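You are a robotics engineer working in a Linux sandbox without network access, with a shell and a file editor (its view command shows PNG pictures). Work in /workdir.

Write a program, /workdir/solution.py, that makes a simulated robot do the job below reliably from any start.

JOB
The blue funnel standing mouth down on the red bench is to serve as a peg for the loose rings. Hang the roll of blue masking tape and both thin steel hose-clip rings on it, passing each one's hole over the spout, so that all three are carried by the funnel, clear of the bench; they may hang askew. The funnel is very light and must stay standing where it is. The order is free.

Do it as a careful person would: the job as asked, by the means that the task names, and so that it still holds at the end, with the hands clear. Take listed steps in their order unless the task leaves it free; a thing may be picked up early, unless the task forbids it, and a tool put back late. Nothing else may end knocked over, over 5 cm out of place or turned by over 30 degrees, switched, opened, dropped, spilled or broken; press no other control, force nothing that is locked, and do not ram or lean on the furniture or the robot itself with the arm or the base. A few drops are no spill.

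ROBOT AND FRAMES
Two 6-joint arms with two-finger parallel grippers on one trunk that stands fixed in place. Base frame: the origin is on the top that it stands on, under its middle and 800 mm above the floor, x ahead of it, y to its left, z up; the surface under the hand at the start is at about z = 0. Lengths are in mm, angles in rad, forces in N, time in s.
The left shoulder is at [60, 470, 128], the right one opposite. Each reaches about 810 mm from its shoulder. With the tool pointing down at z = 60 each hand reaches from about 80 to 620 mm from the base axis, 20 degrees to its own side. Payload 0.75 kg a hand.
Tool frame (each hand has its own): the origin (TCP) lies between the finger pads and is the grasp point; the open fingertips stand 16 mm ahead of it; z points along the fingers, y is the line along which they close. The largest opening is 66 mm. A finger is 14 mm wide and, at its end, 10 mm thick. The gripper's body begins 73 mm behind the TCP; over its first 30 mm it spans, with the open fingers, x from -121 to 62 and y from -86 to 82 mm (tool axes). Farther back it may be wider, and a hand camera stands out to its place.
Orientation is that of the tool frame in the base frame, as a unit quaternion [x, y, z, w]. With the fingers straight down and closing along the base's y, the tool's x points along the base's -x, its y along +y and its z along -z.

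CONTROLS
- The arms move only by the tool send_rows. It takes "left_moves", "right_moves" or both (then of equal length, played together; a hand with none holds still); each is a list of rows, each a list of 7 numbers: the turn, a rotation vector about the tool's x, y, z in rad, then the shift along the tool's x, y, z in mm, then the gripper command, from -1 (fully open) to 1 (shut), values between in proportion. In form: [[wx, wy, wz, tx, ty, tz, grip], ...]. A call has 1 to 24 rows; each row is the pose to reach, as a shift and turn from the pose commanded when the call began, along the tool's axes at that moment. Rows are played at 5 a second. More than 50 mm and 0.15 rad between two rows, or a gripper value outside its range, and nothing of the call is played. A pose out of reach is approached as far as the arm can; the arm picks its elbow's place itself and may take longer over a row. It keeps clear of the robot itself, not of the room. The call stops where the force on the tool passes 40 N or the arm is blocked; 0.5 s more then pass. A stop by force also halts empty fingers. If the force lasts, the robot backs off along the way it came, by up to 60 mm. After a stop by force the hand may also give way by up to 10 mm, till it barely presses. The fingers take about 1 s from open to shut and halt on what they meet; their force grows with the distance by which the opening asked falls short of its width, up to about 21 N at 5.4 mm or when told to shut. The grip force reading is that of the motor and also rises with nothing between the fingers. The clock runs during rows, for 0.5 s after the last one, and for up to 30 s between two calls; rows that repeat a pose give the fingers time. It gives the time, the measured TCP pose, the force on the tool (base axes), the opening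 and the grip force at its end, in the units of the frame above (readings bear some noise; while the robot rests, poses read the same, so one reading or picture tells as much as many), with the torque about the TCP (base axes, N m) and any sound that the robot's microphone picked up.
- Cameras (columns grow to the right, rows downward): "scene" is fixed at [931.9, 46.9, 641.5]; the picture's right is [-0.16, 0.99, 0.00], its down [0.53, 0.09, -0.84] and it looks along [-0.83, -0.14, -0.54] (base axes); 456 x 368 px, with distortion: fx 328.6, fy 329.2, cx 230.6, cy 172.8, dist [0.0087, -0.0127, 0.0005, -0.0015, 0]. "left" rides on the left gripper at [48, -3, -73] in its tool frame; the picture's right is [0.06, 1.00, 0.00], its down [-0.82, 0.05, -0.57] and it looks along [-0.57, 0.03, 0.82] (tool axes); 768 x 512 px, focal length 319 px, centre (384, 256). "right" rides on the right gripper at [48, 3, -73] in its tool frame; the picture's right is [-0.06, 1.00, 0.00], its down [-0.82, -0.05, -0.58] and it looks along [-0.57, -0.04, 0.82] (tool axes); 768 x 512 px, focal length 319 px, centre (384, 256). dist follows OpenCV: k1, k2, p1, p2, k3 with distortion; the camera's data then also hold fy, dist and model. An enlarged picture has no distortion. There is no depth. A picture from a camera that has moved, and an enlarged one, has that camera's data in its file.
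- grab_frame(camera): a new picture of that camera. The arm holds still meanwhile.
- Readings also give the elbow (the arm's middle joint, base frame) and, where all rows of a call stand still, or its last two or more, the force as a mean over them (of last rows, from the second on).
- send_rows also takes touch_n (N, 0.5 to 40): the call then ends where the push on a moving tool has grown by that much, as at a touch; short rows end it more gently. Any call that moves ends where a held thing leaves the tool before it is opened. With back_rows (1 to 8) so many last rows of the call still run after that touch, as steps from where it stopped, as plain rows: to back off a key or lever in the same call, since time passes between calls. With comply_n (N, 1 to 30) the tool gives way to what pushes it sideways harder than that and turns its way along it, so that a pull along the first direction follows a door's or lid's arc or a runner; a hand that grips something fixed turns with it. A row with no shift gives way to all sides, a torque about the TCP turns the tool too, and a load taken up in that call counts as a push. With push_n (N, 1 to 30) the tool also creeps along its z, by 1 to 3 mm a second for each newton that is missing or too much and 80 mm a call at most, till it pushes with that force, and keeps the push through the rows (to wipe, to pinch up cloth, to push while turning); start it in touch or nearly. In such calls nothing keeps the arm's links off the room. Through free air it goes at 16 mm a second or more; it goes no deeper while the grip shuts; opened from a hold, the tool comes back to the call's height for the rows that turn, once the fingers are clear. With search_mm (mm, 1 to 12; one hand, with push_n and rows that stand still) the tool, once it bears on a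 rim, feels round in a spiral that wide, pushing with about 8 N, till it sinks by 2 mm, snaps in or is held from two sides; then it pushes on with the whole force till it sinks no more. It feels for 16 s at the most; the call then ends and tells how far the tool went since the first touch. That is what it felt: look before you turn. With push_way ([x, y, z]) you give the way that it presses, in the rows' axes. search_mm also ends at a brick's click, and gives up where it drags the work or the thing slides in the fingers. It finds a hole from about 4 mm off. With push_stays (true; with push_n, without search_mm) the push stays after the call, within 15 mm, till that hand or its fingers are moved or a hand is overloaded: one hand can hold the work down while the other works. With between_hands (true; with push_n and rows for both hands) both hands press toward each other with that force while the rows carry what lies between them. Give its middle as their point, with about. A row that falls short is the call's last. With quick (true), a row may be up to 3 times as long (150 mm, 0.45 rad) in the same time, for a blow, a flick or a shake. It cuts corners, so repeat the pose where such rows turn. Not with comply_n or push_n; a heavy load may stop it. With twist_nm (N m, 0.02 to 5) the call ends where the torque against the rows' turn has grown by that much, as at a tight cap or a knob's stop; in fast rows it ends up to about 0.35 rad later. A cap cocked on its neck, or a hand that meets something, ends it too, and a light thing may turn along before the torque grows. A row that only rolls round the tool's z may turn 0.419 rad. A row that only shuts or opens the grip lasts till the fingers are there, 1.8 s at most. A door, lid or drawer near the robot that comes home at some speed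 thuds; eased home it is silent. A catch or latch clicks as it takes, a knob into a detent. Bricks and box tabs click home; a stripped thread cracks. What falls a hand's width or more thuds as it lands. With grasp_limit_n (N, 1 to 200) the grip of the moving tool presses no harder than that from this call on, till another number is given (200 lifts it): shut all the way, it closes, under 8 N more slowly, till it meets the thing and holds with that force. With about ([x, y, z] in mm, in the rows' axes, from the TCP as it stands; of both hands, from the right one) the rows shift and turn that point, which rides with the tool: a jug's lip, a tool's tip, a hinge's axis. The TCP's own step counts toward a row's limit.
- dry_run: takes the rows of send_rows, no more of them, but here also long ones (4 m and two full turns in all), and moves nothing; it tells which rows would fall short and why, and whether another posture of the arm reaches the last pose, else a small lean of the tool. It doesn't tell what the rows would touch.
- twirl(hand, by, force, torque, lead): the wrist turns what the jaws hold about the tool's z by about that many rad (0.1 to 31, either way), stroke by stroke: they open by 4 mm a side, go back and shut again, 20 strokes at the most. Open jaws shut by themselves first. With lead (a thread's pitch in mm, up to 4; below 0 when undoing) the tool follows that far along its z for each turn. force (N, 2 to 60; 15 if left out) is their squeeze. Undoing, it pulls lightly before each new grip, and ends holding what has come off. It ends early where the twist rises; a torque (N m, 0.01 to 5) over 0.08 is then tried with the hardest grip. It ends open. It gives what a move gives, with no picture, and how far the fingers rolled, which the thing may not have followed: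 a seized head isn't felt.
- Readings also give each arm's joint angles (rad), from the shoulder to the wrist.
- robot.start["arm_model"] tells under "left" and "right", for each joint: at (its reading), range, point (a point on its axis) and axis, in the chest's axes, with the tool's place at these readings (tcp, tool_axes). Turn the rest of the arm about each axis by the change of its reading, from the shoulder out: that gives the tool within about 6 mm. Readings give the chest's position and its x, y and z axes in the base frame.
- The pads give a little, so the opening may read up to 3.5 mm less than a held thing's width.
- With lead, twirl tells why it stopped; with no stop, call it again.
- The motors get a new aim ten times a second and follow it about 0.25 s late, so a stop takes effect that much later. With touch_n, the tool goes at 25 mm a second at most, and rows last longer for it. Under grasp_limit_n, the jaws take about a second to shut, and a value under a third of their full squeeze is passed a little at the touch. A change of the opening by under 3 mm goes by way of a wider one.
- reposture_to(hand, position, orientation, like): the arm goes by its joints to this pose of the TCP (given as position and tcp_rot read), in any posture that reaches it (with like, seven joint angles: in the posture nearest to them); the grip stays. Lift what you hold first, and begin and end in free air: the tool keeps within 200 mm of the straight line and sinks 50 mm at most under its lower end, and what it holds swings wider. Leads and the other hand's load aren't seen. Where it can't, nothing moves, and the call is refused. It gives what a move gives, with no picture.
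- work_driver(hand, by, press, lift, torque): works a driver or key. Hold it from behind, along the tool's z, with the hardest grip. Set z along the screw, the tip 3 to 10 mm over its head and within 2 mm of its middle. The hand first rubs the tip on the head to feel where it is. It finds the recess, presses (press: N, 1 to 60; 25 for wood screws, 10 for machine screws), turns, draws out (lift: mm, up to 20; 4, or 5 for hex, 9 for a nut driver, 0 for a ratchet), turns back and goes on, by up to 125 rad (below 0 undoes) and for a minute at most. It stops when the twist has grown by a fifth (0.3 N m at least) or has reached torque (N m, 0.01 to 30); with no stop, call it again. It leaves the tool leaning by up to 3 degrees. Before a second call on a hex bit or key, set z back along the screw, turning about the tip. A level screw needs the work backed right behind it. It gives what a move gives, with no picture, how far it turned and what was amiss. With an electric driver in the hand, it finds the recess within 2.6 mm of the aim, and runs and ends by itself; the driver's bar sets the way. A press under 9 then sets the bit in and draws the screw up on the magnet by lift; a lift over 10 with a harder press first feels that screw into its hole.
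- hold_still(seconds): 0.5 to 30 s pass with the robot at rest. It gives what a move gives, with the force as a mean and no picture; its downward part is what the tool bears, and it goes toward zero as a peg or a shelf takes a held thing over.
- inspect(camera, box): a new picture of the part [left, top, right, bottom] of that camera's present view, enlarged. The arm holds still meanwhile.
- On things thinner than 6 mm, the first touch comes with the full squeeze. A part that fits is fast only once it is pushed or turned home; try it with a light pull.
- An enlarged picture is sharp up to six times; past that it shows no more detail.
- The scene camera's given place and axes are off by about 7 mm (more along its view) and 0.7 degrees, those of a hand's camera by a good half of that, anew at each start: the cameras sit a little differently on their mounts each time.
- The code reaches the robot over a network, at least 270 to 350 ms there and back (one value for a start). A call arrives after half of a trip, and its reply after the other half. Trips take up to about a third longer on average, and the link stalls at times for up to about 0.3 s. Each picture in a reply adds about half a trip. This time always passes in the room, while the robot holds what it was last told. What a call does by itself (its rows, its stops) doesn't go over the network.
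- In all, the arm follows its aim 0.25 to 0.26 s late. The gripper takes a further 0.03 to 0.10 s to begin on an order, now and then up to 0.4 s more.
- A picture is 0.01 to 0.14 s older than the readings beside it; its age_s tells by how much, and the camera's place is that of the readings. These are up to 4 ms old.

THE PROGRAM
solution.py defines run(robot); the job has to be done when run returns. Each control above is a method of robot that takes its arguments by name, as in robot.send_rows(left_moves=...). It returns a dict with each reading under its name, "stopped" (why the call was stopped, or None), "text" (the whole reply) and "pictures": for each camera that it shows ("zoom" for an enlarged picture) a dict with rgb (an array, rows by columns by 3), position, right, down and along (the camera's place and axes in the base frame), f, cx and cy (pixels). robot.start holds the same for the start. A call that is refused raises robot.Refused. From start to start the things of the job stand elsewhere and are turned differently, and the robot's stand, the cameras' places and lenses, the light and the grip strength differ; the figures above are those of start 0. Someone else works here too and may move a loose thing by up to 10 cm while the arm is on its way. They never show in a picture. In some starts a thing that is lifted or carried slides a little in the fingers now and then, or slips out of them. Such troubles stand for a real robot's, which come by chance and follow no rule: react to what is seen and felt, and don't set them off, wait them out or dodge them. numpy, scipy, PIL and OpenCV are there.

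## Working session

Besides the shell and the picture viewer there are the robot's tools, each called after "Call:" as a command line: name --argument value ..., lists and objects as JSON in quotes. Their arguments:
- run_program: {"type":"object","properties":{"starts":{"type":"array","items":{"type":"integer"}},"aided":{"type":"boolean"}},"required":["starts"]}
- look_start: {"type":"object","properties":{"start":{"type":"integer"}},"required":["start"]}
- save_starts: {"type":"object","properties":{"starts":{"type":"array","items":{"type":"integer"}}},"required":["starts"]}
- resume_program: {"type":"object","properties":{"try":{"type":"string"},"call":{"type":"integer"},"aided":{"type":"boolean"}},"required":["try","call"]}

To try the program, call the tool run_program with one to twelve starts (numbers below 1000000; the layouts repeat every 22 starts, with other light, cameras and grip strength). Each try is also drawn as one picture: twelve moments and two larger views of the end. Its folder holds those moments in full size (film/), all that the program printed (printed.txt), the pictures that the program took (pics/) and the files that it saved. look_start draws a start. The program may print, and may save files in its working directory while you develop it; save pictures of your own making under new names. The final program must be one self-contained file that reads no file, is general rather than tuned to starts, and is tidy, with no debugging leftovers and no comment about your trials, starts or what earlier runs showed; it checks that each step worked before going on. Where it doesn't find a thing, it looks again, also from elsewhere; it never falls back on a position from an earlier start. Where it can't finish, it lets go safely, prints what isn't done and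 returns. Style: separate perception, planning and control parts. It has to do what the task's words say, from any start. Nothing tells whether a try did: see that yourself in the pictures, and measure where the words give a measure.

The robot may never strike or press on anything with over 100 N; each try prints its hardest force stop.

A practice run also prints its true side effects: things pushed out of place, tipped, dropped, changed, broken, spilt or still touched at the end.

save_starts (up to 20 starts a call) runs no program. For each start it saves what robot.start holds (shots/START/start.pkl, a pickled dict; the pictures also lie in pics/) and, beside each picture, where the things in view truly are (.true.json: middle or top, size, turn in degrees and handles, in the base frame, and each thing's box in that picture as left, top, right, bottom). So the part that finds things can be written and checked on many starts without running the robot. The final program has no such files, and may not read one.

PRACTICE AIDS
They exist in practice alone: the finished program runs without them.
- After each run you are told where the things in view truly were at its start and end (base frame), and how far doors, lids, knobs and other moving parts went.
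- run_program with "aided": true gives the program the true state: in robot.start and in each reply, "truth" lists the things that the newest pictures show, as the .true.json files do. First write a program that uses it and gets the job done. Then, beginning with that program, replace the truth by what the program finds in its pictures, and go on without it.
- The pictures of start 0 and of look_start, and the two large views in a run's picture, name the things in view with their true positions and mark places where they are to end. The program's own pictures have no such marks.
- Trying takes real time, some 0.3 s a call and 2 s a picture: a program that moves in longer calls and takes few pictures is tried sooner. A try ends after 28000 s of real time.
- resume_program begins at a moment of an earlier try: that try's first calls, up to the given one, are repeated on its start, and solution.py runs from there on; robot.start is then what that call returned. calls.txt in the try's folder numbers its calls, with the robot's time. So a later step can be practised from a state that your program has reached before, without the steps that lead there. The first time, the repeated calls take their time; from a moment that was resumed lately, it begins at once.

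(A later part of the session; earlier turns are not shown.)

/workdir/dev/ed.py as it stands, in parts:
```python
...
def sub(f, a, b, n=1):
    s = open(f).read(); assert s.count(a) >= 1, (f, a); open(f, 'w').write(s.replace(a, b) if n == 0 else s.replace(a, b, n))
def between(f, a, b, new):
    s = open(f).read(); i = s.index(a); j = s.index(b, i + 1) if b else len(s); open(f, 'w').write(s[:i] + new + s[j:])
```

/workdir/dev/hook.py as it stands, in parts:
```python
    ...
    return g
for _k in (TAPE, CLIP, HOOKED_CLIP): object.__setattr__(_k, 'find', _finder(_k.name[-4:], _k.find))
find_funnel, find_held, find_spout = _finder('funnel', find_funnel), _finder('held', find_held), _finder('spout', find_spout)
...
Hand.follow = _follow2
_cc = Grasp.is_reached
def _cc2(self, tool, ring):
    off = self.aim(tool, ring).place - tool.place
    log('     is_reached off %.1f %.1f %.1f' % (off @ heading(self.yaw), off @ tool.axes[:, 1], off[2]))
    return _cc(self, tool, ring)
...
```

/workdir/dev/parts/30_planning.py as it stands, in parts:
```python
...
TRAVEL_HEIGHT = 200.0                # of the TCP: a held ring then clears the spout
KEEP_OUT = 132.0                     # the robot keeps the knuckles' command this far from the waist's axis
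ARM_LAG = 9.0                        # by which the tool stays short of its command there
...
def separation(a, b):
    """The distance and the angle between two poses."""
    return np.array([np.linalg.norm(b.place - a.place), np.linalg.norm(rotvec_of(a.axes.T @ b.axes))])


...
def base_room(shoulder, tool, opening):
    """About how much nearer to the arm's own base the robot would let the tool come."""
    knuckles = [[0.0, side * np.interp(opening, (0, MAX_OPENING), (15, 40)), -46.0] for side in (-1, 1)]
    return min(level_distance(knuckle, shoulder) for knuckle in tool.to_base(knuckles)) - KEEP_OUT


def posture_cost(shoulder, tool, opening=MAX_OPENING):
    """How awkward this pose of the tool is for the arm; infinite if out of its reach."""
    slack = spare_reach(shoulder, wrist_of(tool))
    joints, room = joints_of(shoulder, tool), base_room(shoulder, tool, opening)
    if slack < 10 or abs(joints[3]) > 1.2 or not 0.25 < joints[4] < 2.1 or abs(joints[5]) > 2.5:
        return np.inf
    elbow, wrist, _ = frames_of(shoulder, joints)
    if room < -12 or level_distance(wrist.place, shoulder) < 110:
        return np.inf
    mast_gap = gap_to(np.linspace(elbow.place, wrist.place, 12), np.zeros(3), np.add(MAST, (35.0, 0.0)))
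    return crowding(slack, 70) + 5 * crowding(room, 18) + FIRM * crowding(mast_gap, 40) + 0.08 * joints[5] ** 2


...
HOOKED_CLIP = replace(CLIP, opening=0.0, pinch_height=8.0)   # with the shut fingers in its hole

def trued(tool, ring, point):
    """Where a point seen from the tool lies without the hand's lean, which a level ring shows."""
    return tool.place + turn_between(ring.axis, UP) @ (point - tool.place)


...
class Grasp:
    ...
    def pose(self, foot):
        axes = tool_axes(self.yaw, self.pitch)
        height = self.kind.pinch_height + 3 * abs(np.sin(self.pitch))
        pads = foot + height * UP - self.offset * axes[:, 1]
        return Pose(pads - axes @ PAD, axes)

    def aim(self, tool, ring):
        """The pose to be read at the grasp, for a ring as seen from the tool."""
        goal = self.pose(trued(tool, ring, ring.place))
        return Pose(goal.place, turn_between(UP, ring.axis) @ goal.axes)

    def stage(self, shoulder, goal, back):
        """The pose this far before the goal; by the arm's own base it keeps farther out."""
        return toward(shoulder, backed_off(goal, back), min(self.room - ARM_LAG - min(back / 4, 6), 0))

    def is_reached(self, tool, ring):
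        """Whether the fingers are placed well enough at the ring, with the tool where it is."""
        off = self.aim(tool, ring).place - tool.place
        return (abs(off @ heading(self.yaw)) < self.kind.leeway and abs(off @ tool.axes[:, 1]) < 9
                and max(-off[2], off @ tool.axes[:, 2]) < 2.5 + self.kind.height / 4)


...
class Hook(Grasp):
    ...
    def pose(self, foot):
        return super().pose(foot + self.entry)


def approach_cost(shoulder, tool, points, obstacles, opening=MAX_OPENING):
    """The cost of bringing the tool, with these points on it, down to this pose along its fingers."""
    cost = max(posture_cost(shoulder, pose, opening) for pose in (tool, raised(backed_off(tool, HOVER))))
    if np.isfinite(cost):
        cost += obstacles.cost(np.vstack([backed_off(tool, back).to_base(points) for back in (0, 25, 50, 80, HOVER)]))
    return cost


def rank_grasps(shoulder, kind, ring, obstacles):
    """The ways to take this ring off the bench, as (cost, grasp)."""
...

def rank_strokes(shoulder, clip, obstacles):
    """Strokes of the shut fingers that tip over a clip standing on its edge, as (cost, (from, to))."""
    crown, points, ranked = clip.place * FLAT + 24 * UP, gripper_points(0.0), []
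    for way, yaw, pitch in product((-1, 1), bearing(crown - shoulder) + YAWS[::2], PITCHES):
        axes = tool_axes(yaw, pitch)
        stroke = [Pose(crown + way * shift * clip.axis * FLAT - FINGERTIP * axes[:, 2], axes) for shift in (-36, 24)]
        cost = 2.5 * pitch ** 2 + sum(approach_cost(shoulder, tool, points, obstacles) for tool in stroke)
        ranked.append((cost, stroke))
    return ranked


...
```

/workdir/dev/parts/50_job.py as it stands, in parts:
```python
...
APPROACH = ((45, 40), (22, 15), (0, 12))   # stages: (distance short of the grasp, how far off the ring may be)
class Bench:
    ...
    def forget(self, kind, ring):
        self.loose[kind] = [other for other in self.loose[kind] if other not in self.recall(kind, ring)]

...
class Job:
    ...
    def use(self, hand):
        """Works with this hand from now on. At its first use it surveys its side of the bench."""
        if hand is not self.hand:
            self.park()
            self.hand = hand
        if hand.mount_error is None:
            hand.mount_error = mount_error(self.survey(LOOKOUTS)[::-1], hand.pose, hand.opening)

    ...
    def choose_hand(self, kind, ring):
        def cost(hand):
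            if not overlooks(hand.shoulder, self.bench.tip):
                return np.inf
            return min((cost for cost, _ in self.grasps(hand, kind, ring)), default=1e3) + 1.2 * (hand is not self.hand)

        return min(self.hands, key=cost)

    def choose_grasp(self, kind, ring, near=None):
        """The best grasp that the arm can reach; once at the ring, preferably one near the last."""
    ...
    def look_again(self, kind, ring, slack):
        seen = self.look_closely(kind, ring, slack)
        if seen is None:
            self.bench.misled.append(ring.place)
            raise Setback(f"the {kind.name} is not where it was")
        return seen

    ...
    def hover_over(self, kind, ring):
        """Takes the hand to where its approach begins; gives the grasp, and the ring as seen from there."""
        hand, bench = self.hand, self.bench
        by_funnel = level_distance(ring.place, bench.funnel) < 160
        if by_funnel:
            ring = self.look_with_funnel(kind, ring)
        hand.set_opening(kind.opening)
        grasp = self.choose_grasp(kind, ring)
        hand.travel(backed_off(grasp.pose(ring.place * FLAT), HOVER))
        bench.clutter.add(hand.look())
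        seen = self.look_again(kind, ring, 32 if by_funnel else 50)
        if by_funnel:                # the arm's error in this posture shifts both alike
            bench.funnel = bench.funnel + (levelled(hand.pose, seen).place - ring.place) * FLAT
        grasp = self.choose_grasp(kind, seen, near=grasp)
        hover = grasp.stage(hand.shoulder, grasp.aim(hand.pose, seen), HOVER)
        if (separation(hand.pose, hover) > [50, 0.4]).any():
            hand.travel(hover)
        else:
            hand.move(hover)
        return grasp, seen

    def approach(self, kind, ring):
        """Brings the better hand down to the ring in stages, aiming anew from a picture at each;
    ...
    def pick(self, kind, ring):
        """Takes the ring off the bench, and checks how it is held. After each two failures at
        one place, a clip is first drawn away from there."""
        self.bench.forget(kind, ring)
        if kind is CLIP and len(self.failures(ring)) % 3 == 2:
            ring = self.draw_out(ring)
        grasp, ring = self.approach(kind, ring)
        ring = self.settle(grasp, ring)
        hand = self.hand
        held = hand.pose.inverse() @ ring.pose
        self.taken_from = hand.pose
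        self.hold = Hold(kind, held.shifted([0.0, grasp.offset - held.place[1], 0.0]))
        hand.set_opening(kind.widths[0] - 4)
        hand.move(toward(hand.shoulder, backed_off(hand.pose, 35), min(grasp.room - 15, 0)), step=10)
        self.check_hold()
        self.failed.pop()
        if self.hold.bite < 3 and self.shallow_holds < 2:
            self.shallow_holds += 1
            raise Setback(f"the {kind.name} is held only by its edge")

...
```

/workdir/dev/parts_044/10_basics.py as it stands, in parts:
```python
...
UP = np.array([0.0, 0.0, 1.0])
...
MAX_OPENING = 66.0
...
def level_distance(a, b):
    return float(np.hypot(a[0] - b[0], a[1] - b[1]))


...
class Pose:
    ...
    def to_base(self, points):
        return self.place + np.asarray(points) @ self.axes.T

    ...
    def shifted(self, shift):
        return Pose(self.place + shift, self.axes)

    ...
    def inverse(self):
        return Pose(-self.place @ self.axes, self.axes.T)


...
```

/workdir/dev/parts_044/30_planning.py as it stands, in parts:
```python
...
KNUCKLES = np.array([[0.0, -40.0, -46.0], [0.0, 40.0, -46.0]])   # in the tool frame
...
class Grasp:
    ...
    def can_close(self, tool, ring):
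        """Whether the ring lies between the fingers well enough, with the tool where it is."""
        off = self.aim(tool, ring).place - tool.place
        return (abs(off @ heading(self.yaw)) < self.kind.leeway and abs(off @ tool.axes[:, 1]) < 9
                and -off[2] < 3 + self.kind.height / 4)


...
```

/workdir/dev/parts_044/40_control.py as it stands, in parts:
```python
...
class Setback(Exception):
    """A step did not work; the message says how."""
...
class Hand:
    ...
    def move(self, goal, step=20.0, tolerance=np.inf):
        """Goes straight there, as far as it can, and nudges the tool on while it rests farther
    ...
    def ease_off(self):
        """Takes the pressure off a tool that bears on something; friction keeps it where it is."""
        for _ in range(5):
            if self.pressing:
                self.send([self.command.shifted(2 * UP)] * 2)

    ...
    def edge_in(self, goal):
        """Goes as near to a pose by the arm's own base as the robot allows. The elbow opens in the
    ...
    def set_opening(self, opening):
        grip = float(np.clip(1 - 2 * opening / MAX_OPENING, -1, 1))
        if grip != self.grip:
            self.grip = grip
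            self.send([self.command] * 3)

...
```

Call:
run_program --starts '[10,16,21,3]' --aided true

```text
start 10: the program ran to its end; ended at 105 s after 37 calls; force stops 0; side effects: none; picture: runs/048_start10/film.png
truly, at the start (base frame, mm): masking tape middle [272.0, 426.0, 13.0], turned -164.0 degrees; funnel middle [235.0, 245.0, 63.0], turned 20.0 degrees; hose clip middle [20.0, 204.0, 6.0], turned 17.0 degrees; hose clip middle [154.0, 447.0, 6.0], turned -87.0 degrees; pink shop rag middle [404.0, -405.0, 14.0]; wire brush middle [305.0, -515.0, 20.0], turned -86.0 degrees; parts scale tare button middle [489.0, -555.0, 19.0], slid to -0.0 (shut 0.0, open 2.0); grease brush middle [410.0, -610.0, 5.0], turned -82.0 degrees; parts scale middle [575.0, -500.0, 9.0], turned -90.0 degrees; vernier gauge middle [207.0, -501.0, 3.0], turned -87.0 degrees; vernier slider middle [213.0, -455.0, 4.0], slid to 30.0 (shut 0.0, open 150.0); measuring jug middle [605.0, -325.0, 73.0], turned -20.0 degrees; C-clamp screw middle [278.0, -277.0, 13.0], turned to 0.0 degrees (shut 0.0, open 16920.0); tin of brake grease middle [515.0, -230.0, 15.0], turned -80.0 degrees; black worn brake pad middle [195.0, -280.0, 5.0], turned -97.0 degrees; old rusty brake caliper left sleeve middle [293.0, 118.0, 35.0], slid to 0.0 (shut 0.0, open 58.0)
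truly, at the end (base frame, mm): masking tape middle [272.0, 426.0, 13.0], turned -164.0 degrees; funnel middle [235.0, 245.0, 63.0], turned 20.0 degrees; hose clip middle [20.0, 204.0, 6.0], turned 17.0 degrees; hose clip middle [142.0, 428.0, 6.0], turned -92.0 degrees; pink shop rag middle [404.0, -405.0, 14.0]; wire brush middle [305.0, -515.0, 20.0], turned -86.0 degrees; parts scale tare button middle [489.0, -555.0, 19.0], slid to -0.0 (shut 0.0, open 2.0); grease brush middle [410.0, -610.0, 5.0], turned -82.0 degrees; parts scale middle [575.0, -500.0, 9.0], turned -90.0 degrees; vernier gauge middle [207.0, -501.0, 3.0], turned -87.0 degrees; vernier slider middle [213.0, -455.0, 4.0], slid to 30.0 (shut 0.0, open 150.0); measuring jug middle [605.0, -325.0, 73.0], turned -20.0 degrees; C-clamp screw middle [278.0, -277.0, 13.0], turned to 0.0 degrees (shut 0.0, open 16920.0); tin of brake grease middle [515.0, -230.0, 15.0], turned -80.0 degrees; old dirty brake caliper right sleeve middle [285.0, 579.0, 35.0], slid to 0.0 (shut 0.0, open 58.0); black charger clamp middle [497.0, 446.0, 12.0], turned 56.0 degrees
truly, parts that move: parts scale tare button slides from 0 (shut) to 2 (open) mm: -0 at the start, -0 to -0 on the way, -0 at the end; vernier slider slides from 0 (shut) to 150 (open) mm: 30 at the start, 30 to 30 on the way, 30 at the end; C-clamp screw turns from 0 (shut) to 16920 (open) degrees: 0 at the start, 0 to 0 on the way, 0 at the end; old rusty brake caliper left sleeve slides from 0 (shut) to 58 (open) mm: 0 at the start, 0 to 0 on the way, 0 at the end; old dirty brake caliper right sleeve slides from 0 (shut) to 58 (open) mm: 0 at the start, 0 to 0 on the way, 0 at the end; old dirty brake caliper bleed screw turns from 0 (shut)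 to 90 (open) degrees: 0 at the start, 0 to 0 on the way, 0 at the end; old dirty brake caliper piston slides from 0 (shut) to 16 (open) mm: 8.4 at the start, 8.4 to 8.4 on the way, 8.4 at the end; old rusty brake caliper piston slides from 0 (shut) to 16 (open) mm: 8.4 at the start, 8.4 to 8.4 on the way, 8.4 at the end
drawn to [147.4 433.4   4.4]

start 16: the program ran to its end; ended at 204 s after 58 calls; force stops 0; side effects: none; picture: runs/048_start16/film.png
truly, at the start (base frame, mm): masking tape middle [232.0, 235.0, 13.0], turned -65.0 degrees; funnel middle [210.0, 51.0, 63.0], turned 95.0 degrees; hose clip middle [93.0, 20.0, 6.0], turned -135.0 degrees; hose clip middle [112.0, 271.0, 6.0], turned 89.0 degrees; C-clamp screw middle [278.0, -477.0, 13.0], turned to 0.0 degrees (shut 0.0, open 16920.0); tin of brake grease middle [515.0, -430.0, 15.0], turned -80.0 degrees; pink shop rag middle [404.0, -605.0, 14.0]; caliper guide pin middle [435.0, -329.0, 7.0], turned -99.0 degrees; C-clamp foot middle [274.0, -371.0, 13.0], slid to 0.0 (shut 0.0, open 118.0); measuring jug middle [605.0, -525.0, 73.0], turned -20.0 degrees; blue C-clamp middle [307.0, -318.0, 13.0], turned -88.0 degrees; black worn brake pad middle [195.0, -480.0, 5.0], turned -97.0 degrees; brake fluid bottle middle [650.0, -385.0, 112.0], turned -82.0 degrees; old dirty brake caliper right sleeve middle [285.0, 379.0, 35.0], slid to 0.0 (shut 0.0, open 58.0); old dirty brake caliper bleed screw middle [333.0, 402.0, 39.0], turned to 0.0 degrees (shut 0.0, open 90.0); old dirty brake caliper piston middle [263.0, 429.0, 37.0], slid to 8.4 (shut 0.0, open 16.0)
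truly, at the end (base frame, mm): masking tape middle [232.0, 235.0, 13.0], turned -65.0 degrees; funnel middle [210.0, 51.0, 63.0], turned 95.0 degrees; hose clip middle [112.0, -34.0, 6.0], turned -144.0 degrees; hose clip middle [112.0, 271.0, 6.0], turned 89.0 degrees; old dirty brake caliper bleed screw middle [333.0, 402.0, 39.0], turned to 0.0 degrees (shut 0.0, open 90.0); old dirty brake caliper piston middle [263.0, 429.0, 37.0], slid to 8.4 (shut 0.0, open 16.0); old dirty brake caliper middle [264.0, 429.0, 36.0], turned -94.0 degrees; C-clamp foot middle [274.0, -371.0, 13.0], slid to 0.0 (shut 0.0, open 118.0); clean new outer brake pad middle [442.0, 407.0, 41.0], turned -110.0 degrees; blue C-clamp middle [307.0, -318.0, 13.0], turned -88.0 degrees; C-clamp screw middle [278.0, -477.0, 13.0], turned to 0.0 degrees (shut 0.0, open 16920.0); clean new inner brake pad middle [486.0, 391.0, 41.0], turned -110.0 degrees; caliper guide pin middle [435.0, -329.0, 7.0], turned -99.0 degrees; grey-brown brake caliper middle [504.0, 384.0, 36.0], turned -110.0 degrees; rusty worn brake pad middle [200.0, -305.0, 5.0], turned -82.0 degrees; lid middle [650.0, -385.0, 216.0], turned -82.0 degrees
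truly, parts that move: C-clamp screw turns from 0 (shut) to 16920 (open) degrees: 0 at the start, 0 to 0 on the way, 0 at the end; C-clamp foot slides from 0 (shut) to 118 (open) mm: 0 at the start, 0 to 0 on the way, 0 at the end; old dirty brake caliper right sleeve slides from 0 (shut) to 58 (open) mm: 0 at the start, 0 to 0 on the way, 0 at the end; old dirty brake caliper bleed screw turns from 0 (shut) to 90 (open) degrees: 0 at the start, 0 to 0 on the way, 0 at the end; old dirty brake caliper piston slides from 0 (shut) to 16 (open) mm: 8.4 at the start, 8.4 to 8.4 on the way, 8.4 at the end; old dirty brake caliper left sleeve slides from 0 (shut) to 58 (open) mm: 0 at the start, 0 to 0 on the way, 0 at the end; vernier slider slides from 0 (shut) to 150 (open) mm: 30 at the start, 30 to 30 on the way, 30 at the end; old rusty brake caliper bleed screw turns from 0 (shut) to 90 (open) degrees: 0 at the start, 0 to 0 on the way, 0 at the end
drawn to [106.5 -30.9   3. ]

start 21: the program ran to its end; ended at 125 s after 34 calls; force stops 1, the hardest at 47 N; side effects: none; picture: runs/048_start21/film.png
truly, at the start (base frame, mm): masking tape middle [271.0, 427.0, 13.0], turned -164.0 degrees; funnel middle [206.0, 249.0, 63.0], turned 33.0 degrees; hose clip middle [24.0, 163.0, 6.0], turned 140.0 degrees; hose clip middle [60.0, 370.0, 6.0], turned -73.0 degrees; pink shop rag middle [404.0, -405.0, 14.0]; wire brush middle [305.0, -515.0, 20.0], turned -86.0 degrees; parts scale tare button middle [489.0, -555.0, 19.0], slid to -0.0 (shut 0.0, open 2.0); grease brush middle [410.0, -610.0, 5.0], turned -82.0 degrees; parts scale middle [575.0, -500.0, 9.0], turned -90.0 degrees; vernier gauge middle [207.0, -501.0, 3.0], turned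 -87.0 degrees; vernier slider middle [213.0, -455.0, 4.0], slid to 30.0 (shut 0.0, open 150.0); measuring jug middle [605.0, -325.0, 73.0], turned -20.0 degrees; C-clamp screw middle [278.0, -277.0, 13.0], turned to 0.0 degrees (shut 0.0, open 16920.0); tin of brake grease middle [515.0, -230.0, 15.0], turned -80.0 degrees; black worn brake pad middle [195.0, -280.0, 5.0], turned -97.0 degrees; C-clamp foot middle [274.0, -171.0, 13.0], slid to 0.0 (shut 0.0, open 118.0)
truly, at the end (base frame, mm): masking tape middle [271.0, 427.0, 13.0], turned -164.0 degrees; funnel middle [206.0, 249.0, 63.0], turned 33.0 degrees; hose clip middle [24.0, 163.0, 6.0], turned 140.0 degrees; hose clip middle [60.0, 373.0, 6.0], turned -73.0 degrees; pink shop rag middle [404.0, -405.0, 14.0]; wire brush middle [305.0, -515.0, 20.0], turned -86.0 degrees; parts scale tare button middle [489.0, -555.0, 19.0], slid to -0.0 (shut 0.0, open 2.0); grease brush middle [410.0, -610.0, 5.0], turned -82.0 degrees; parts scale middle [575.0, -500.0, 9.0], turned -90.0 degrees; vernier gauge middle [207.0, -501.0, 3.0], turned -87.0 degrees; vernier slider middle [213.0, -455.0, 4.0], slid to 30.0 (shut 0.0, open 150.0); measuring jug middle [605.0, -325.0, 73.0], turned -20.0 degrees; C-clamp screw middle [278.0, -277.0, 13.0], turned to 0.0 degrees (shut 0.0, open 16920.0); tin of brake grease middle [515.0, -230.0, 15.0], turned -80.0 degrees; old dirty brake caliper right sleeve middle [285.0, 579.0, 35.0], slid to 0.0 (shut 0.0, open 58.0); black charger clamp middle [497.0, 446.0, 12.0], turned 56.0 degrees
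truly, parts that move: parts scale tare button slides from 0 (shut) to 2 (open) mm: -0 at the start, -0 to -0 on the way, -0 at the end; vernier slider slides from 0 (shut) to 150 (open) mm: 30 at the start, 30 to 30 on the way, 30 at the end; C-clamp screw turns from 0 (shut) to 16920 (open) degrees: 0 at the start, 0 to 0 on the way, 0 at the end; C-clamp foot slides from 0 (shut) to 118 (open) mm: 0 at the start, 0 to 0 on the way, 0 at the end; old dirty brake caliper right sleeve slides from 0 (shut) to 58 (open) mm: 0 at the start, 0 to 0 on the way, 0 at the end; old dirty brake caliper bleed screw turns from 0 (shut) to 90 (open) degrees: 0 at the start, 0 to 0 on the way, 0 at the end; old dirty brake caliper piston slides from 0 (shut) to 16 (open) mm: 8.4 at the start, 8.4 to 8.4 on the way, 8.4 at the end; old rusty brake caliper bleed screw turns from 0 (shut) to 90 (open) degrees: 0 at the start, 0 to 0 on the way, 0 at the end
setback stopped in row 4 (left hand): the force on the tool passed its limit at 47 N (the readings are from after the stop)

start 3: the program ran to its end; ended at 128 s after 36 calls; force stops 0; side effects: none; picture: runs/048_start3/film.png
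truly, at the start (base frame, mm): masking tape middle [246.0, 480.0, 13.0], turned -179.0 degrees; funnel middle [136.0, 241.0, 63.0], turned 178.0 degrees; hose clip middle [-4.0, 174.0, 6.0], turned -87.0 degrees; hose clip middle [89.0, 345.0, 6.0], turned -16.0 degrees; pink shop rag middle [404.0, -405.0, 14.0]; wire brush middle [305.0, -515.0, 20.0], turned -86.0 degrees; parts scale tare button middle [489.0, -555.0, 19.0], slid to -0.0 (shut 0.0, open 2.0); grease brush middle [410.0, -610.0, 5.0], turned -82.0 degrees; parts scale middle [575.0, -500.0, 9.0], turned -90.0 degrees; vernier gauge middle [207.0, -501.0, 3.0], turned -87.0 degrees; vernier slider middle [213.0, -455.0, 4.0], slid to 30.0 (shut 0.0, open 150.0); measuring jug middle [605.0, -325.0, 73.0], turned -20.0 degrees; C-clamp screw middle [278.0, -277.0, 13.0], turned to 0.0 degrees (shut 0.0, open 16920.0); tin of brake grease middle [515.0, -230.0, 15.0], turned -80.0 degrees; black worn brake pad middle [195.0, -280.0, 5.0], turned -97.0 degrees; old rusty brake caliper left sleeve middle [293.0, 118.0, 35.0], slid to 0.0 (shut 0.0, open 58.0)
truly, at the end (base frame, mm): masking tape middle [246.0, 480.0, 13.0], turned -179.0 degrees; funnel middle [136.0, 241.0, 63.0], turned 178.0 degrees; hose clip middle [-4.0, 174.0, 6.0], turned -87.0 degrees; hose clip middle [50.0, 312.0, 6.0], turned -15.0 degrees; pink shop rag middle [404.0, -405.0, 14.0]; wire brush middle [305.0, -515.0, 20.0], turned -86.0 degrees; parts scale tare button middle [489.0, -555.0, 19.0], slid to -0.0 (shut 0.0, open 2.0); grease brush middle [410.0, -610.0, 5.0], turned -82.0 degrees; parts scale middle [575.0, -500.0, 9.0], turned -90.0 degrees; vernier gauge middle [207.0, -501.0, 3.0], turned -87.0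 degrees; vernier slider middle [213.0, -455.0, 4.0], slid to 30.0 (shut 0.0, open 150.0); measuring jug middle [605.0, -325.0, 73.0], turned -20.0 degrees; C-clamp screw middle [278.0, -277.0, 13.0], turned to 0.0 degrees (shut 0.0, open 16920.0); tin of brake grease middle [515.0, -230.0, 15.0], turned -80.0 degrees; old dirty brake caliper right sleeve middle [285.0, 579.0, 35.0], slid to 0.0 (shut 0.0, open 58.0); black charger clamp middle [497.0, 446.0, 12.0], turned 56.0 degrees
truly, parts that move: parts scale tare button slides from 0 (shut) to 2 (open) mm: -0 at the start, -0 to -0 on the way, -0 at the end; vernier slider slides from 0 (shut) to 150 (open) mm: 30 at the start, 30 to 30 on the way, 30 at the end; C-clamp screw turns from 0 (shut) to 16920 (open) degrees: 0 at the start, 0 to 0 on the way, 0 at the end; old rusty brake caliper left sleeve slides from 0 (shut) to 58 (open) mm: 0 at the start, 0 to 0 on the way, 0 at the end; old dirty brake caliper right sleeve slides from 0 (shut) to 58 (open) mm: 0 at the start, 0 to 0 on the way, 0 at the end; old dirty brake caliper bleed screw turns from 0 (shut) to 90 (open) degrees: 0 at the start, 0 to 0 on the way, 0 at the end; old dirty brake caliper piston slides from 0 (shut) to 16 (open) mm: 8.4 at the start, 8.4 to 8.4 on the way, 8.4 at the end; old rusty brake caliper bleed screw turns from 0 (shut) to 90 (open) degrees: 0 at the start, 0 to 0 on the way, 0 at the end
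drawn to [ 64.1 300.5   3.7]
```

```bash
cd /workdir; for s in 21 10; do echo == $s; sed -n '/> draw_out/,$p' runs/048_start$s/log.txt | cut -c1-150 | grep -v 'err \[' | grep -v 'look [0-9]' | tail -n +5 | head -34; done
```

```text
== 21
< choose_grasp yaw -1.43 pitch -0.68 off 0 room 8 [-18.5 -57.1   0. ] cpu 10.4
  #18 rows l n=19 d=[344.5 -45.7  43.3] t=75.5 p=[ 71.6 292.4 102.6] w=0.0 F=[-1. -1.  6.] 
     fit clip s=0.54 at [ 61.3 374.7   8.9] tilt [ 3.6 -1.1] | in tool [  5.7   1.5 124.9] [34.6  4. ]
> choose_grasp hose clip 
  #21 dry left hand would fall short: row 17, 18, 19, 20, 21 (row 17: the arm would meet the robot's body; short by 4.0 mm and 0.0 rad; no c
< choose_grasp yaw -1.50 pitch -0.68 off 0 room 6 [-18.5 -57.1   0. ] cpu 14.7
  #22 rows l n=3 d=[ -9.6   7.5 -17.1] t=95.2 p=[ 81.6 277.9 106.7] w=0.0 F=[-2. 11. -2.] 
     fit clip s=0.54 at [ 61.5 374.6   9.7] tilt [ 3.4 -1.1] | in tool [ 11.8  -7.  137.7] [35.9 -0.1]
  #24 rows l n=8 d=[ 2.2 -1.7 69.2] t=100.4 p=[ 75.6 320.4  56.9] w=0.0 F=[ 2. -6.  2.] 
     fit clip s=0.58 at [ 62.6 373.    7.3] tilt [ 2.9 -1.5] | in tool [ 8.5 -5.3 72.7] [35.9 -0.4]
  #26 rows l n=4 d=[-1.3 -3.7 24.2] t=104.3 p=[ 69.2 334.   39.9] w=0.0 F=[ 1. -2.  5.] 
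     fit clip s=0.43 at [ 63.3 372.6   6.2] tilt [ 2.1 -2. ] | in tool [ 8.5 -1.  50.8] [35.6 -0.7]
  #28 rows l n=4 d=[ 4.1 -0.4 26.6] t=108.2 p=[ 66.8 346.5  27.3] w=0.0 F=[-1.  3.  3.] stopped in row 4 (left hand): the force on the tool passed its
    TEXT []
      truth hose clip [ 24. 163.   6.] t0 [ 60. 373.   6.] t0
PRINT setback stopped in row 4 (left hand): the force on the tool passed its limit at 47 N (the readings are from after the stop)
> let_go
  #29 rows l n=13 d=[ -0.1  -0.1 -93.9] t=111.8 p=[ 72.7 289.1  94.1] w=0.0 F=[-1.  2. -8.] 
  #30 rows l n=9 d=[ 69.   -3.2 -80.9] t=114.6 p=[ 74.3 288.4 199.7] w=0.0 F=[ 1.  1. -7.] 
  #31 rows l n=3 d=[0. 0. 0.] t=117.3 p=[ 74.2 288.3 199.7] w=66.2 F=[ 0. -0.  0.] 
< let_go  cpu 0.1
  #32 rows l n=2 d=[ 0.2 -0.  -0.2] t=118.7 p=[ 74.  288.4 200. ] w=66.2 F=[ 0.  0. -7.] 
  #33 reposture [ 74.  288.4 200. ] [ 73.9 288.3 200.1] None
  #34 rows l n=21 d=[134.6 256.5 -35.2] t=125.0 p=[328.4 385.8 295.9] w=66.2 F=[ 1. -1. -5.] 
END t 125.0 mount [ 0.  -1.7 -0.6]
== 10
< choose_grasp yaw -0.13 pitch -0.42 off 0 room 6 [18.5 57.1  0. ] cpu 2.7
  #16 rows l n=24 d=[434.4 145.7   3.3] t=60.1 p=[224.  445.7 120.4] w=0.0 F=[ 1. -0.  6.] 
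  #17 rows l n=1 d=[0. 0. 0.] t=61.2 p=[224.  445.9 119.8] w=0.0 F=[ 0. -0.  5.] 
     fit clip s=0.70 at [158.  451.9   3.3] tilt [ 2.4 -0.6] | in tool [ 13.8  -0.8 132.9] [20.5 -1.1]
> choose_grasp hose clip 
  #20 dry left hand would fall short: row 15, 16, 17, 18, 19, 20, 21 (row 15: the arm would meet the robot's body; short by 5.0 mm and 0.0 r
< choose_grasp yaw -0.33 pitch -0.42 off 0 room 2 [-18.5 -57.1   0. ] cpu 5.6
  #21 rows l n=4 d=[-14.8 -15.9  -6.4] t=71.3 p=[235.1 428.4 117.8] w=0.0 F=[-8.  3. -2.] 
     fit clip s=0.69 at [159.3 452.4   3.6] tilt [ 2.2 -0.9] | in tool [ 19.9  -0.9 137.5] [23.4 -0.6]
  #23 rows l n=8 d=[ 1.9  0.  69.2] t=76.4 p=[207.5 437.7  58.7] w=0.0 F=[2. 0. 6.] 
     fit clip s=0.68 at [158.8 451.1   3.2] tilt [ 1.4 -0.5] | in tool [20.  -3.8 71.9] [24.1  0.3]
  #25 rows l n=4 d=[ 4.9 -1.4 24.2] t=80.2 p=[194.2 441.8  39.4] w=0.0 F=[ 2. -2.  5.] 
     fit clip s=0.66 at [158.9 450.6   2.8] tilt [ 1.  -0.5] | in tool [16.5 -3.5 48.6] [23.8 -0.3]
  #27 rows l n=4 d=[ 5.8 -1.5 23.9] t=83.9 p=[182.2 444.9  24.3] w=0.0 F=[12. -1. 24.] 
  #28 rows l n=2 d=[ 0.9  0.  -1.8] t=85.2 p=[182.1 445.   24.4] w=0.0 F=[ 8. -3. 16.] 
  #29 rows l n=2 d=[ 0.9  0.  -1.8] t=86.5 p=[181.7 445.   24.7] w=0.0 F=[9. 0. 2.] 
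  #30 rows l n=17 d=[-10.  -60.5  -6.1] t=89.0 p=[172.2 422.4  24.6] w=0.0 F=[7. 1. 6.] 
    TEXT ["left hand out of reach, approached as far as the arm can: row 8 (row 8: the arm would meet the robot's body; short by 3.0 mm and 0.0 rad)"]
      truth hose clip [ 20. 204.   6.] t0 [143. 428.   6.] t2
> let_go
  #31 rows l n=13 d=[ -0.9  -0.1 -93.9] t=92.5 p=[206.  408.  103.8] w=0.0 F=[-0.  0. -9.] 
      truth hose clip [ 20. 204.   6.] t0 [142. 428.   6.] t0
  #32 rows l n=9 d=[ 42.6   0.5 -86.8] t=95.1 p=[206.2 408.9 199.5] w=0.0 F=[ 1. -2. -6.] 
  #33 rows l n=3 d=[0. 0. 0.] t=97.8 p=[206.2 408.8 199.6] w=65.9 F=[ 1.  1. -1.] 
< let_go  cpu 0.1
     fit clip s=0.67 at [147.4 433.4   4.4] tilt [ 0.7 -1.2] | in tool [-27.7   3.7 203.6] [23.9 -0.8]
< draw_out  cpu 19.9
PRINT drawn to [147.4 433.4   4.4]
  #35 rows l n=2 d=[ 0.1  0.  -0.1] t=101.5 p=[206.1 408.8 200.2] w=65.9 F=[ 2. -2. -5.] 
  #36 reposture [206.1 408.8 200.2] [206.1 408.8 200.3] None
  #37 rows l n=9 d=[ -68.    19.4 -145.4] t=105.2 p=[327.4 387.5 299.8] w=65.9 F=[-9.  2. -6.] 
END t 105.2 mount [-4.1 -3.4  4.9]
```

```bash
cd /workdir/dev; cp -r parts parts_048hook; diff parts_044/30_planning.py parts/30_planning.py; diff parts_044/50_job.py parts/50_job.py | head -230
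```

```text
12d11
< KNUCKLES = np.array([[0.0, -40.0, -46.0], [0.0, 40.0, -46.0]])   # in the tool frame
20a20,24
> def spare_reach(shoulder, wrists):
>     """How much farther the arm could stretch than to these places of its wrist."""
>     return UPPER_ARM + FOREARM - np.linalg.norm(wrists - shoulder, axis=-1)
> 
> 
145c149
< def base_room(shoulder, tool):
---
> def base_room(shoulder, tool, opening):
147c151,152
<     return min(level_distance(knuckle, shoulder) for knuckle in tool.to_base(KNUCKLES)) - KEEP_OUT
---
>     knuckles = [[0.0, side * np.interp(opening, (0, MAX_OPENING), (15, 40)), -46.0] for side in (-1, 1)]
>     return min(level_distance(knuckle, shoulder) for knuckle in tool.to_base(knuckles)) - KEEP_OUT
150c155
< def posture_cost(shoulder, tool):
---
> def posture_cost(shoulder, tool, opening=MAX_OPENING):
152,153c157,158
<     slack = UPPER_ARM + FOREARM - np.linalg.norm(wrist_of(tool) - shoulder)
<     joints, room = joints_of(shoulder, tool), base_room(shoulder, tool)
---
>     slack = spare_reach(shoulder, wrist_of(tool))
>     joints, room = joints_of(shoulder, tool), base_room(shoulder, tool, opening)
220a226,229
>     def find_hung(self, view, funnel, most):
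>         heights = seat_height(self.hole) + self.height * np.arange(self.wanted)
>         return find_hung(view, self.hung_outlines, funnel, self.hole, heights, most)
> 
227a237
> HOOKED_CLIP = replace(CLIP, opening=0.0, pinch_height=8.0)   # with the shut fingers in its hole
263,264c273,274
<     def can_close(self, tool, ring):
<         """Whether the ring lies between the fingers well enough, with the tool where it is."""
---
>     def is_reached(self, tool, ring):
>         """Whether the fingers are placed well enough at the ring, with the tool where it is."""
267c277
<                 and -off[2] < 3 + self.kind.height / 4)
---
>                 and max(-off[2], off @ tool.axes[:, 2]) < 2.5 + self.kind.height / 4)
270c280,290
< def approach_cost(shoulder, tool, points, obstacles):
---
> @dataclass(frozen=True)
> class Hook(Grasp):
>     """A way to draw a ring along the bench, with the shut fingers in its hole."""
>     entry: np.ndarray = None         # from its middle to where they go in
>     pull: np.ndarray = None          # their move from there
> 
>     def pose(self, foot):
>         return super().pose(foot + self.entry)
> 
> 
> def approach_cost(shoulder, tool, points, obstacles, opening=MAX_OPENING):
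272c292
<     cost = max(posture_cost(shoulder, pose) for pose in (tool, raised(backed_off(tool, HOVER))))
---
>     cost = max(posture_cost(shoulder, pose, opening) for pose in (tool, raised(backed_off(tool, HOVER))))
291a312,329
> def rank_hooks(shoulder, kind, ring, obstacles):
>     """The ways to draw this ring to a place where it is easier to take, as (cost, hook)."""
>     foot, points, ranked = ring.place * FLAT, gripper_points(kind.opening), []
>     nearest = min(obstacles.solids, key=lambda solid: gap_to(foot[None], *solid[:2]))[0]
>     entry, rim = 6 * unit(foot - nearest), circle(kind.outer, kind.height, full_turn(12))[0]
>     for pull in 60 * heading(full_turn(10)):
>         end = foot + entry + 0.85 * pull
>         there = obstacles.cost(np.vstack([rim + end, rim + end - pull / 4]))
>         if np.isfinite(there):
>             there += min(cost for cost, _ in rank_grasps(shoulder, CLIP, Sighting(upright(end), 1.0), obstacles))
>         for yaw, pitch in product(bearing(foot - shoulder) + YAWS, PITCHES if np.isfinite(there) else ()):
>             hook = Hook(kind, yaw, pitch, 0.0, entry=entry, pull=pull)
>             cost = sum(weight * approach_cost(shoulder, hook.pose(place), points, obstacles, kind.opening)
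>                        for weight, place in ((1.0, foot), (0.5, foot + pull)))
>             ranked.append((cost + there + 2.5 * pitch ** 2, hook))
>     return ranked
> 
> 
355,362c393,401
< def vantages(lens, hold, opening, axes, height, margin):
<     """Offsets of a held ring from the spout's tip, this high over it, that leave the tip in view
<     with about this margin; the best comes first, and no two are alike."""
<     tool, offsets = hold.tool_for(axes, np.zeros(3)), plane_grid(np.zeros(2), 60, 4.0).reshape(-1, 3) + height * UP
<     slants = np.arccos(unit(tool.to_base(lens.camera.place) + offsets)[:, 2])
<     margins = sight_margins(lens, hold, opening, tool.to_local(-offsets))
<     costs = slants + 0.008 * np.linalg.norm(offsets * FLAT, axis=1) + 3 * crowding(margins, margin)
<     return peaks(-costs, offsets, -np.inf, 14, 5)
---
> def vantages(shoulder, lens, hold, opening, axes, tip, height, margin):
>     """Poses with a held ring this high over the spout's tip that leave the tip in view with
>     about this margin; the best comes first, and no two are alike."""
>     tool, shifts = hold.tool_for(axes, tip + height * UP), plane_grid(np.zeros(2), 60, 4.0).reshape(-1, 3)
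>     slants = np.arccos(unit(tool.to_base(lens.camera.place) + shifts - tip)[:, 2])
>     margins = sight_margins(lens, hold, opening, tool.to_local(tip - shifts))
>     slack = spare_reach(shoulder, wrist_of(raised(tool)) + shifts)
>     costs = slants + 0.008 * np.linalg.norm(shifts, axis=1) + 3 * crowding(margins, margin) + 6 * crowding(slack, 40)
>     return [tool.shifted(shift) for shift in peaks(-costs, shifts, -np.inf, 14, 5)]
19a20
>         self.pile = np.nan           # how high over the hung tape the top clip lies
166,168c167,169
<         """Tells whether one more ring of this kind hangs round the spout."""
<         bench, count = self.bench, None
<         heights = seat_height(kind.hole) + kind.height * np.arange(kind.wanted)
---
>         """Tells whether one more ring of this kind hangs round the spout. Where a clip hides the
>         one that it lies on, it tells by how much the pile has grown."""
>         bench, rings = self.bench, None
171,173c172,176
<             count = count_hung(view, kind.hung_outlines, bench.funnel, kind.hole, heights, bench.hung[kind] + 1)
<             if count > bench.hung[kind]:
<                 bench.hung[kind] = count
---
>             rings = kind.find_hung(view, bench.funnel, bench.hung[kind] + 1)
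>             tapes = TAPE.find_hung(view, bench.funnel, bench.hung[TAPE] if kind is CLIP else 0)
>             pile = max((ring.place[2] - tape.place[2] for ring, tape in product(rings, tapes)), default=np.nan)
>             if len(rings) > bench.hung[kind] or pile > bench.pile + 0.6 * CLIP_HEIGHT:
>                 bench.hung[kind], bench.pile = bench.hung[kind] + 1, pile
175c178
<         if count is None:
---
>         if rings is None:
180a184,187
>     def failures(self, ring):
>         """The yaws of the attempts that have failed where this ring lies."""
>         return [yaw for place, yaw in self.failed if level_distance(place, ring.place) < 30]
> 
183,184c190,192
<         yaws = [yaw for place, yaw in self.failed if level_distance(place, ring.place) < 30]
<         ranked = rank_grasps(hand.shoulder, kind, ring, self.bench.obstacles(ring.place * FLAT, kind.outer))
---
>         rank = rank_hooks if kind is HOOKED_CLIP else rank_grasps
>         ranked = rank(hand.shoulder, kind, ring, self.bench.obstacles(ring.place * FLAT, kind.outer))
>         yaws = [yaw for yaw in self.failures(ring) if yaw is not None]
202c210
<         for grasp in cheapest(ranked)[:30]:
---
>         for grasp in cheapest(ranked)[:60]:
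206a215
>         self.failed.append((ring.place, None))
232a242
>         hand.set_opening(kind.opening)
240d249
<         hand.set_opening(kind.opening)
248,250c257,263
<     def approach(self, grasp, ring):
<         """Comes down round the ring in stages, aiming anew from a picture at each; gives the ring."""
<         hand, kind = self.hand, grasp.kind
---
>     def approach(self, kind, ring):
>         """Brings the better hand down to the ring in stages, aiming anew from a picture at each;
>         gives the grasp and the ring."""
>         self.use(self.choose_hand(kind, ring))
>         hand = self.hand
>         grasp, ring = self.hover_over(kind, ring)
>         self.failed.append((ring.place, grasp.yaw))
253a267,271
>         return grasp, ring
> 
>     def settle(self, grasp, ring):
>         """Sets the open fingers right for closing on the ring; gives the ring."""
>         hand, kind = self.hand, grasp.kind
257c275
<             if separation(hand.pose, goal)[0] < 3.5 or hand.pressing and grasp.can_close(hand.pose, ring):
---
>             if separation(hand.pose, goal)[0] < 3.5 or hand.pressing and grasp.is_reached(hand.pose, ring):
263,264c281,282
<         if not grasp.can_close(hand.pose, ring):
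<             raise Setback(f"the fingers do not get round the {kind.name}")
---
>         if not grasp.is_reached(hand.pose, ring):
>             raise Setback(f"the fingers do not get to the {kind.name}")
267a286,293
>     def draw_out(self, clip):
>         """Draws a clip into the open, with the shut fingers in its hole; gives it as it then lies."""
>         hook, clip = self.approach(HOOKED_CLIP, clip)
>         self.hand.ease_off()
>         self.hand.move(self.hand.pose.shifted(hook.pull - 2 * UP), step=6)
>         self.let_go()
>         return self.look_again(CLIP, Sighting(clip.pose.shifted(hook.pull), clip.support), 45)
> 
269,271c295,296
<         """Takes the ring off the bench, and checks how it is held."""
<         self.use(self.choose_hand(kind, ring))
<         hand = self.hand
---
>         """Takes the ring off the bench, and checks how it is held. After each two failures at
>         one place, a clip is first drawn away from there."""
273,275c298,302
<         grasp, ring = self.hover_over(kind, ring)
<         self.failed.append((ring.place, grasp.yaw))
<         ring = self.approach(grasp, ring)
---
>         if kind is CLIP and len(self.failures(ring)) % 3 == 2:
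>             ring = self.draw_out(ring)
>         grasp, ring = self.approach(kind, ring)
>         ring = self.settle(grasp, ring)
>         hand = self.hand
332a360,363
>     def vantage(self, axes, tip, height, margin, choice):
>         hand = self.hand
>         return vantages(hand.shoulder, hand.lens, self.hold, hand.opening, axes, tip, height, margin)[choice]
> 
339,340c370
<             offset = vantages(hand.lens, self.hold, hand.opening, axes, 50 + self.hold.kind.height / 2, 28)[misses]
<             hand.travel(self.hold.tool_for(axes, bench.tip + offset), step=30)
---
>             hand.travel(self.vantage(axes, bench.tip, 50 + self.hold.kind.height / 2, 28, misses), step=30)
363,364c393
<             offset = vantages(hand.lens, self.hold, hand.opening, axes, height, 18)[choice]
<             hand.come_down(self.hold.tool_for(axes, tip + offset), step=12, tolerance=4)
---
>             hand.come_down(self.vantage(axes, tip, height, 18, choice), step=12, tolerance=4)
428,429c457
<         failures = sum(level_distance(place, ring.place) < 30 for place, _ in self.failed)
<         return level_distance(ring.place, self.bench.funnel) + 200 * (failures - ring.support)
---
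>         return level_distance(ring.place, self.bench.funnel) + 200 * (len(self.failures(ring)) - ring.support)
```

```bash
cd /workdir/dev; cat > /tmp/e.py <<'EOF'
from ed import *
sub(L, 'KEEP_OUT = 132.0 ', 'KNUCKLES = np.array([[0.0, -40.0, -46.0], [0.0, 40.0, -46.0]])   # in the tool frame\nKEEP_OUT = 132.0 ')
between(L, 'def base_room(', '    """How awkward', '''def base_room(shoulder, tool):
    """About how much nearer to the arm's own base the robot would let the tool come."""
    return min(level_distance(knuckle, shoulder) for knuckle in tool.to_base(KNUCKLES)) - KEEP_OUT


def posture_cost(shoulder, tool):
''')
sub(L, 'base_room(shoulder, tool, opening)', 'base_room(shoulder, tool)')
between(L, 'HOOKED_CLIP = ', '\n\ndef trued', '')
between(L, '@dataclass(frozen=True)\nclass Hook', 'def approach_cost', '')
sub(L, 'def approach_cost(shoulder, tool, points, obstacles, opening=MAX_OPENING):', 'def approach_cost(shoulder, tool, points, obstacles):')
sub(L, 'posture_cost(shoulder, pose, opening)', 'posture_cost(shoulder, pose)')
between(L, 'def rank_hooks', 'def rank_strokes', '')
sub(L, 'def is_reached(self, tool, ring):\n        """Whether the fingers are placed well enough at the ring, with the tool where it is."""', 'def can_close(self, tool, ring):\n        """Whether the ring lies between the fingers well enough, with the tool where it is."""')
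sub(J, '''        rank = rank_hooks if kind is HOOKED_CLIP else rank_grasps
        ranked = rank(hand.shoulder''', '''        ranked = rank_grasps(hand.shoulder''')
sub(J, '''        hand.set_opening(kind.opening)
        grasp = self.choose_grasp(kind, ring)
''', '''        grasp = self.choose_grasp(kind, ring)
''')
sub(J, '''        hover = grasp.stage(''', '''        hand.set_opening(kind.opening)
        hover = grasp.stage(''')
between(J, '    def approach(self, kind, ring):', '        held = hand.pose.inverse()', '''    def approach(self, grasp, ring):
        """Comes down round the ring in stages, aiming anew from a picture at each; gives the ring."""
        hand, kind = self.hand, grasp.kind
        for back, slack in APPROACH:
            ring = self.look_again(kind, ring, slack)
            hand.move(grasp.stage(hand.shoulder, grasp.aim(hand.pose, ring), back), step=15, tolerance=2.5 + back / 10)
        for _ in range(2):
            ring = self.look_again(kind, ring, 12)
            goal = grasp.aim(hand.pose, ring)
            if separation(hand.pose, goal)[0] < 3.5 or hand.pressing and grasp.can_close(hand.pose, ring):
                break
            if grasp.room < ARM_LAG + 4:
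                hand.edge_in(goal)
            else:
                hand.move(goal.shifted(4 * UP * hand.pressing), tolerance=2.5)
        if not grasp.can_close(hand.pose, ring):
            raise Setback(f"the fingers do not get round the {kind.name}")
        hand.ease_off()
        return ring

    def pick(self, kind, ring):
        """Takes the ring off the bench, and checks how it is held."""
        self.use(self.choose_hand(kind, ring))
        hand = self.hand
        self.bench.forget(kind, ring)
        grasp, ring = self.hover_over(kind, ring)
        self.failed.append((ring.place, grasp.yaw))
        ring = self.approach(grasp, ring)
''')
EOF
PYTHONPATH=. python3 /tmp/e.py; sed -i 's/(TAPE, CLIP, HOOKED_CLIP)/(TAPE, CLIP)/; s/Grasp.is_reached/Grasp.can_close/g; s/is_reached off/can_close off/' hook.py; diff parts_044/30_planning.py parts/30_planning.py | head -50;  diff parts_044/50_job.py parts/50_job.py | head -90; ./build.sh
```

```text
20a21,25
> def spare_reach(shoulder, wrists):
>     """How much farther the arm could stretch than to these places of its wrist."""
>     return UPPER_ARM + FOREARM - np.linalg.norm(wrists - shoulder, axis=-1)
> 
> 
152c157
<     slack = UPPER_ARM + FOREARM - np.linalg.norm(wrist_of(tool) - shoulder)
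---
>     slack = spare_reach(shoulder, wrist_of(tool))
220a226,229
>     def find_hung(self, view, funnel, most):
>         heights = seat_height(self.hole) + self.height * np.arange(self.wanted)
>         return find_hung(view, self.hung_outlines, funnel, self.hole, heights, most)
> 
267c276
<                 and -off[2] < 3 + self.kind.height / 4)
---
>                 and max(-off[2], off @ tool.axes[:, 2]) < 2.5 + self.kind.height / 4)
355,362c364,372
< def vantages(lens, hold, opening, axes, height, margin):
<     """Offsets of a held ring from the spout's tip, this high over it, that leave the tip in view
<     with about this margin; the best comes first, and no two are alike."""
<     tool, offsets = hold.tool_for(axes, np.zeros(3)), plane_grid(np.zeros(2), 60, 4.0).reshape(-1, 3) + height * UP
<     slants = np.arccos(unit(tool.to_base(lens.camera.place) + offsets)[:, 2])
<     margins = sight_margins(lens, hold, opening, tool.to_local(-offsets))
<     costs = slants + 0.008 * np.linalg.norm(offsets * FLAT, axis=1) + 3 * crowding(margins, margin)
<     return peaks(-costs, offsets, -np.inf, 14, 5)
---
> def vantages(shoulder, lens, hold, opening, axes, tip, height, margin):
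>     """Poses with a held ring this high over the spout's tip that leave the tip in view with
>     about this margin; the best comes first, and no two are alike."""
>     tool, shifts = hold.tool_for(axes, tip + height * UP), plane_grid(np.zeros(2), 60, 4.0).reshape(-1, 3)
>     slants = np.arccos(unit(tool.to_base(lens.camera.place) + shifts - tip)[:, 2])
>     margins = sight_margins(lens, hold, opening, tool.to_local(tip - shifts))
>     slack = spare_reach(shoulder, wrist_of(raised(tool)) + shifts)
>     costs = slants + 0.008 * np.linalg.norm(shifts, axis=1) + 3 * crowding(margins, margin) + 6 * crowding(slack, 40)
>     return [tool.shifted(shift) for shift in peaks(-costs, shifts, -np.inf, 14, 5)]
19a20
>         self.pile = np.nan           # how high over the hung tape the top clip lies
166,168c167,169
<         """Tells whether one more ring of this kind hangs round the spout."""
<         bench, count = self.bench, None
<         heights = seat_height(kind.hole) + kind.height * np.arange(kind.wanted)
---
>         """Tells whether one more ring of this kind hangs round the spout. Where a clip hides the
>         one that it lies on, it tells by how much the pile has grown."""
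>         bench, rings = self.bench, None
171,173c172,176
<             count = count_hung(view, kind.hung_outlines, bench.funnel, kind.hole, heights, bench.hung[kind] + 1)
<             if count > bench.hung[kind]:
<                 bench.hung[kind] = count
---
>             rings = kind.find_hung(view, bench.funnel, bench.hung[kind] + 1)
>             tapes = TAPE.find_hung(view, bench.funnel, bench.hung[TAPE] if kind is CLIP else 0)
>             pile = max((ring.place[2] - tape.place[2] for ring, tape in product(rings, tapes)), default=np.nan)
>             if len(rings) > bench.hung[kind] or pile > bench.pile + 0.6 * CLIP_HEIGHT:
>                 bench.hung[kind], bench.pile = bench.hung[kind] + 1, pile
175c178
<         if count is None:
---
>         if rings is None:
180a184,187
>     def failures(self, ring):
>         """The yaws of the attempts that have failed where this ring lies."""
>         return [yaw for place, yaw in self.failed if level_distance(place, ring.place) < 30]
> 
183d189
<         yaws = [yaw for place, yaw in self.failed if level_distance(place, ring.place) < 30]
184a191
>         yaws = [yaw for yaw in self.failures(ring) if yaw is not None]
202c209
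<         for grasp in cheapest(ranked)[:30]:
---
>         for grasp in cheapest(ranked)[:60]:
206a214
>         self.failed.append((ring.place, None))
332a341,344
>     def vantage(self, axes, tip, height, margin, choice):
>         hand = self.hand
>         return vantages(hand.shoulder, hand.lens, self.hold, hand.opening, axes, tip, height, margin)[choice]
> 
339,340c351
<             offset = vantages(hand.lens, self.hold, hand.opening, axes, 50 + self.hold.kind.height / 2, 28)[misses]
<             hand.travel(self.hold.tool_for(axes, bench.tip + offset), step=30)
---
>             hand.travel(self.vantage(axes, bench.tip, 50 + self.hold.kind.height / 2, 28, misses), step=30)
363,364c374
<             offset = vantages(hand.lens, self.hold, hand.opening, axes, height, 18)[choice]
<             hand.come_down(self.hold.tool_for(axes, tip + offset), step=12, tolerance=4)
---
>             hand.come_down(self.vantage(axes, tip, height, 18, choice), step=12, tolerance=4)
428,429c438
<         failures = sum(level_distance(place, ring.place) < 30 for place, _ in self.failed)
<         return level_distance(ring.place, self.bench.funnel) + 200 * (failures - ring.support)
---
>         return level_distance(ring.place, self.bench.funnel) + 200 * (len(self.failures(ring)) - ring.support)
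```

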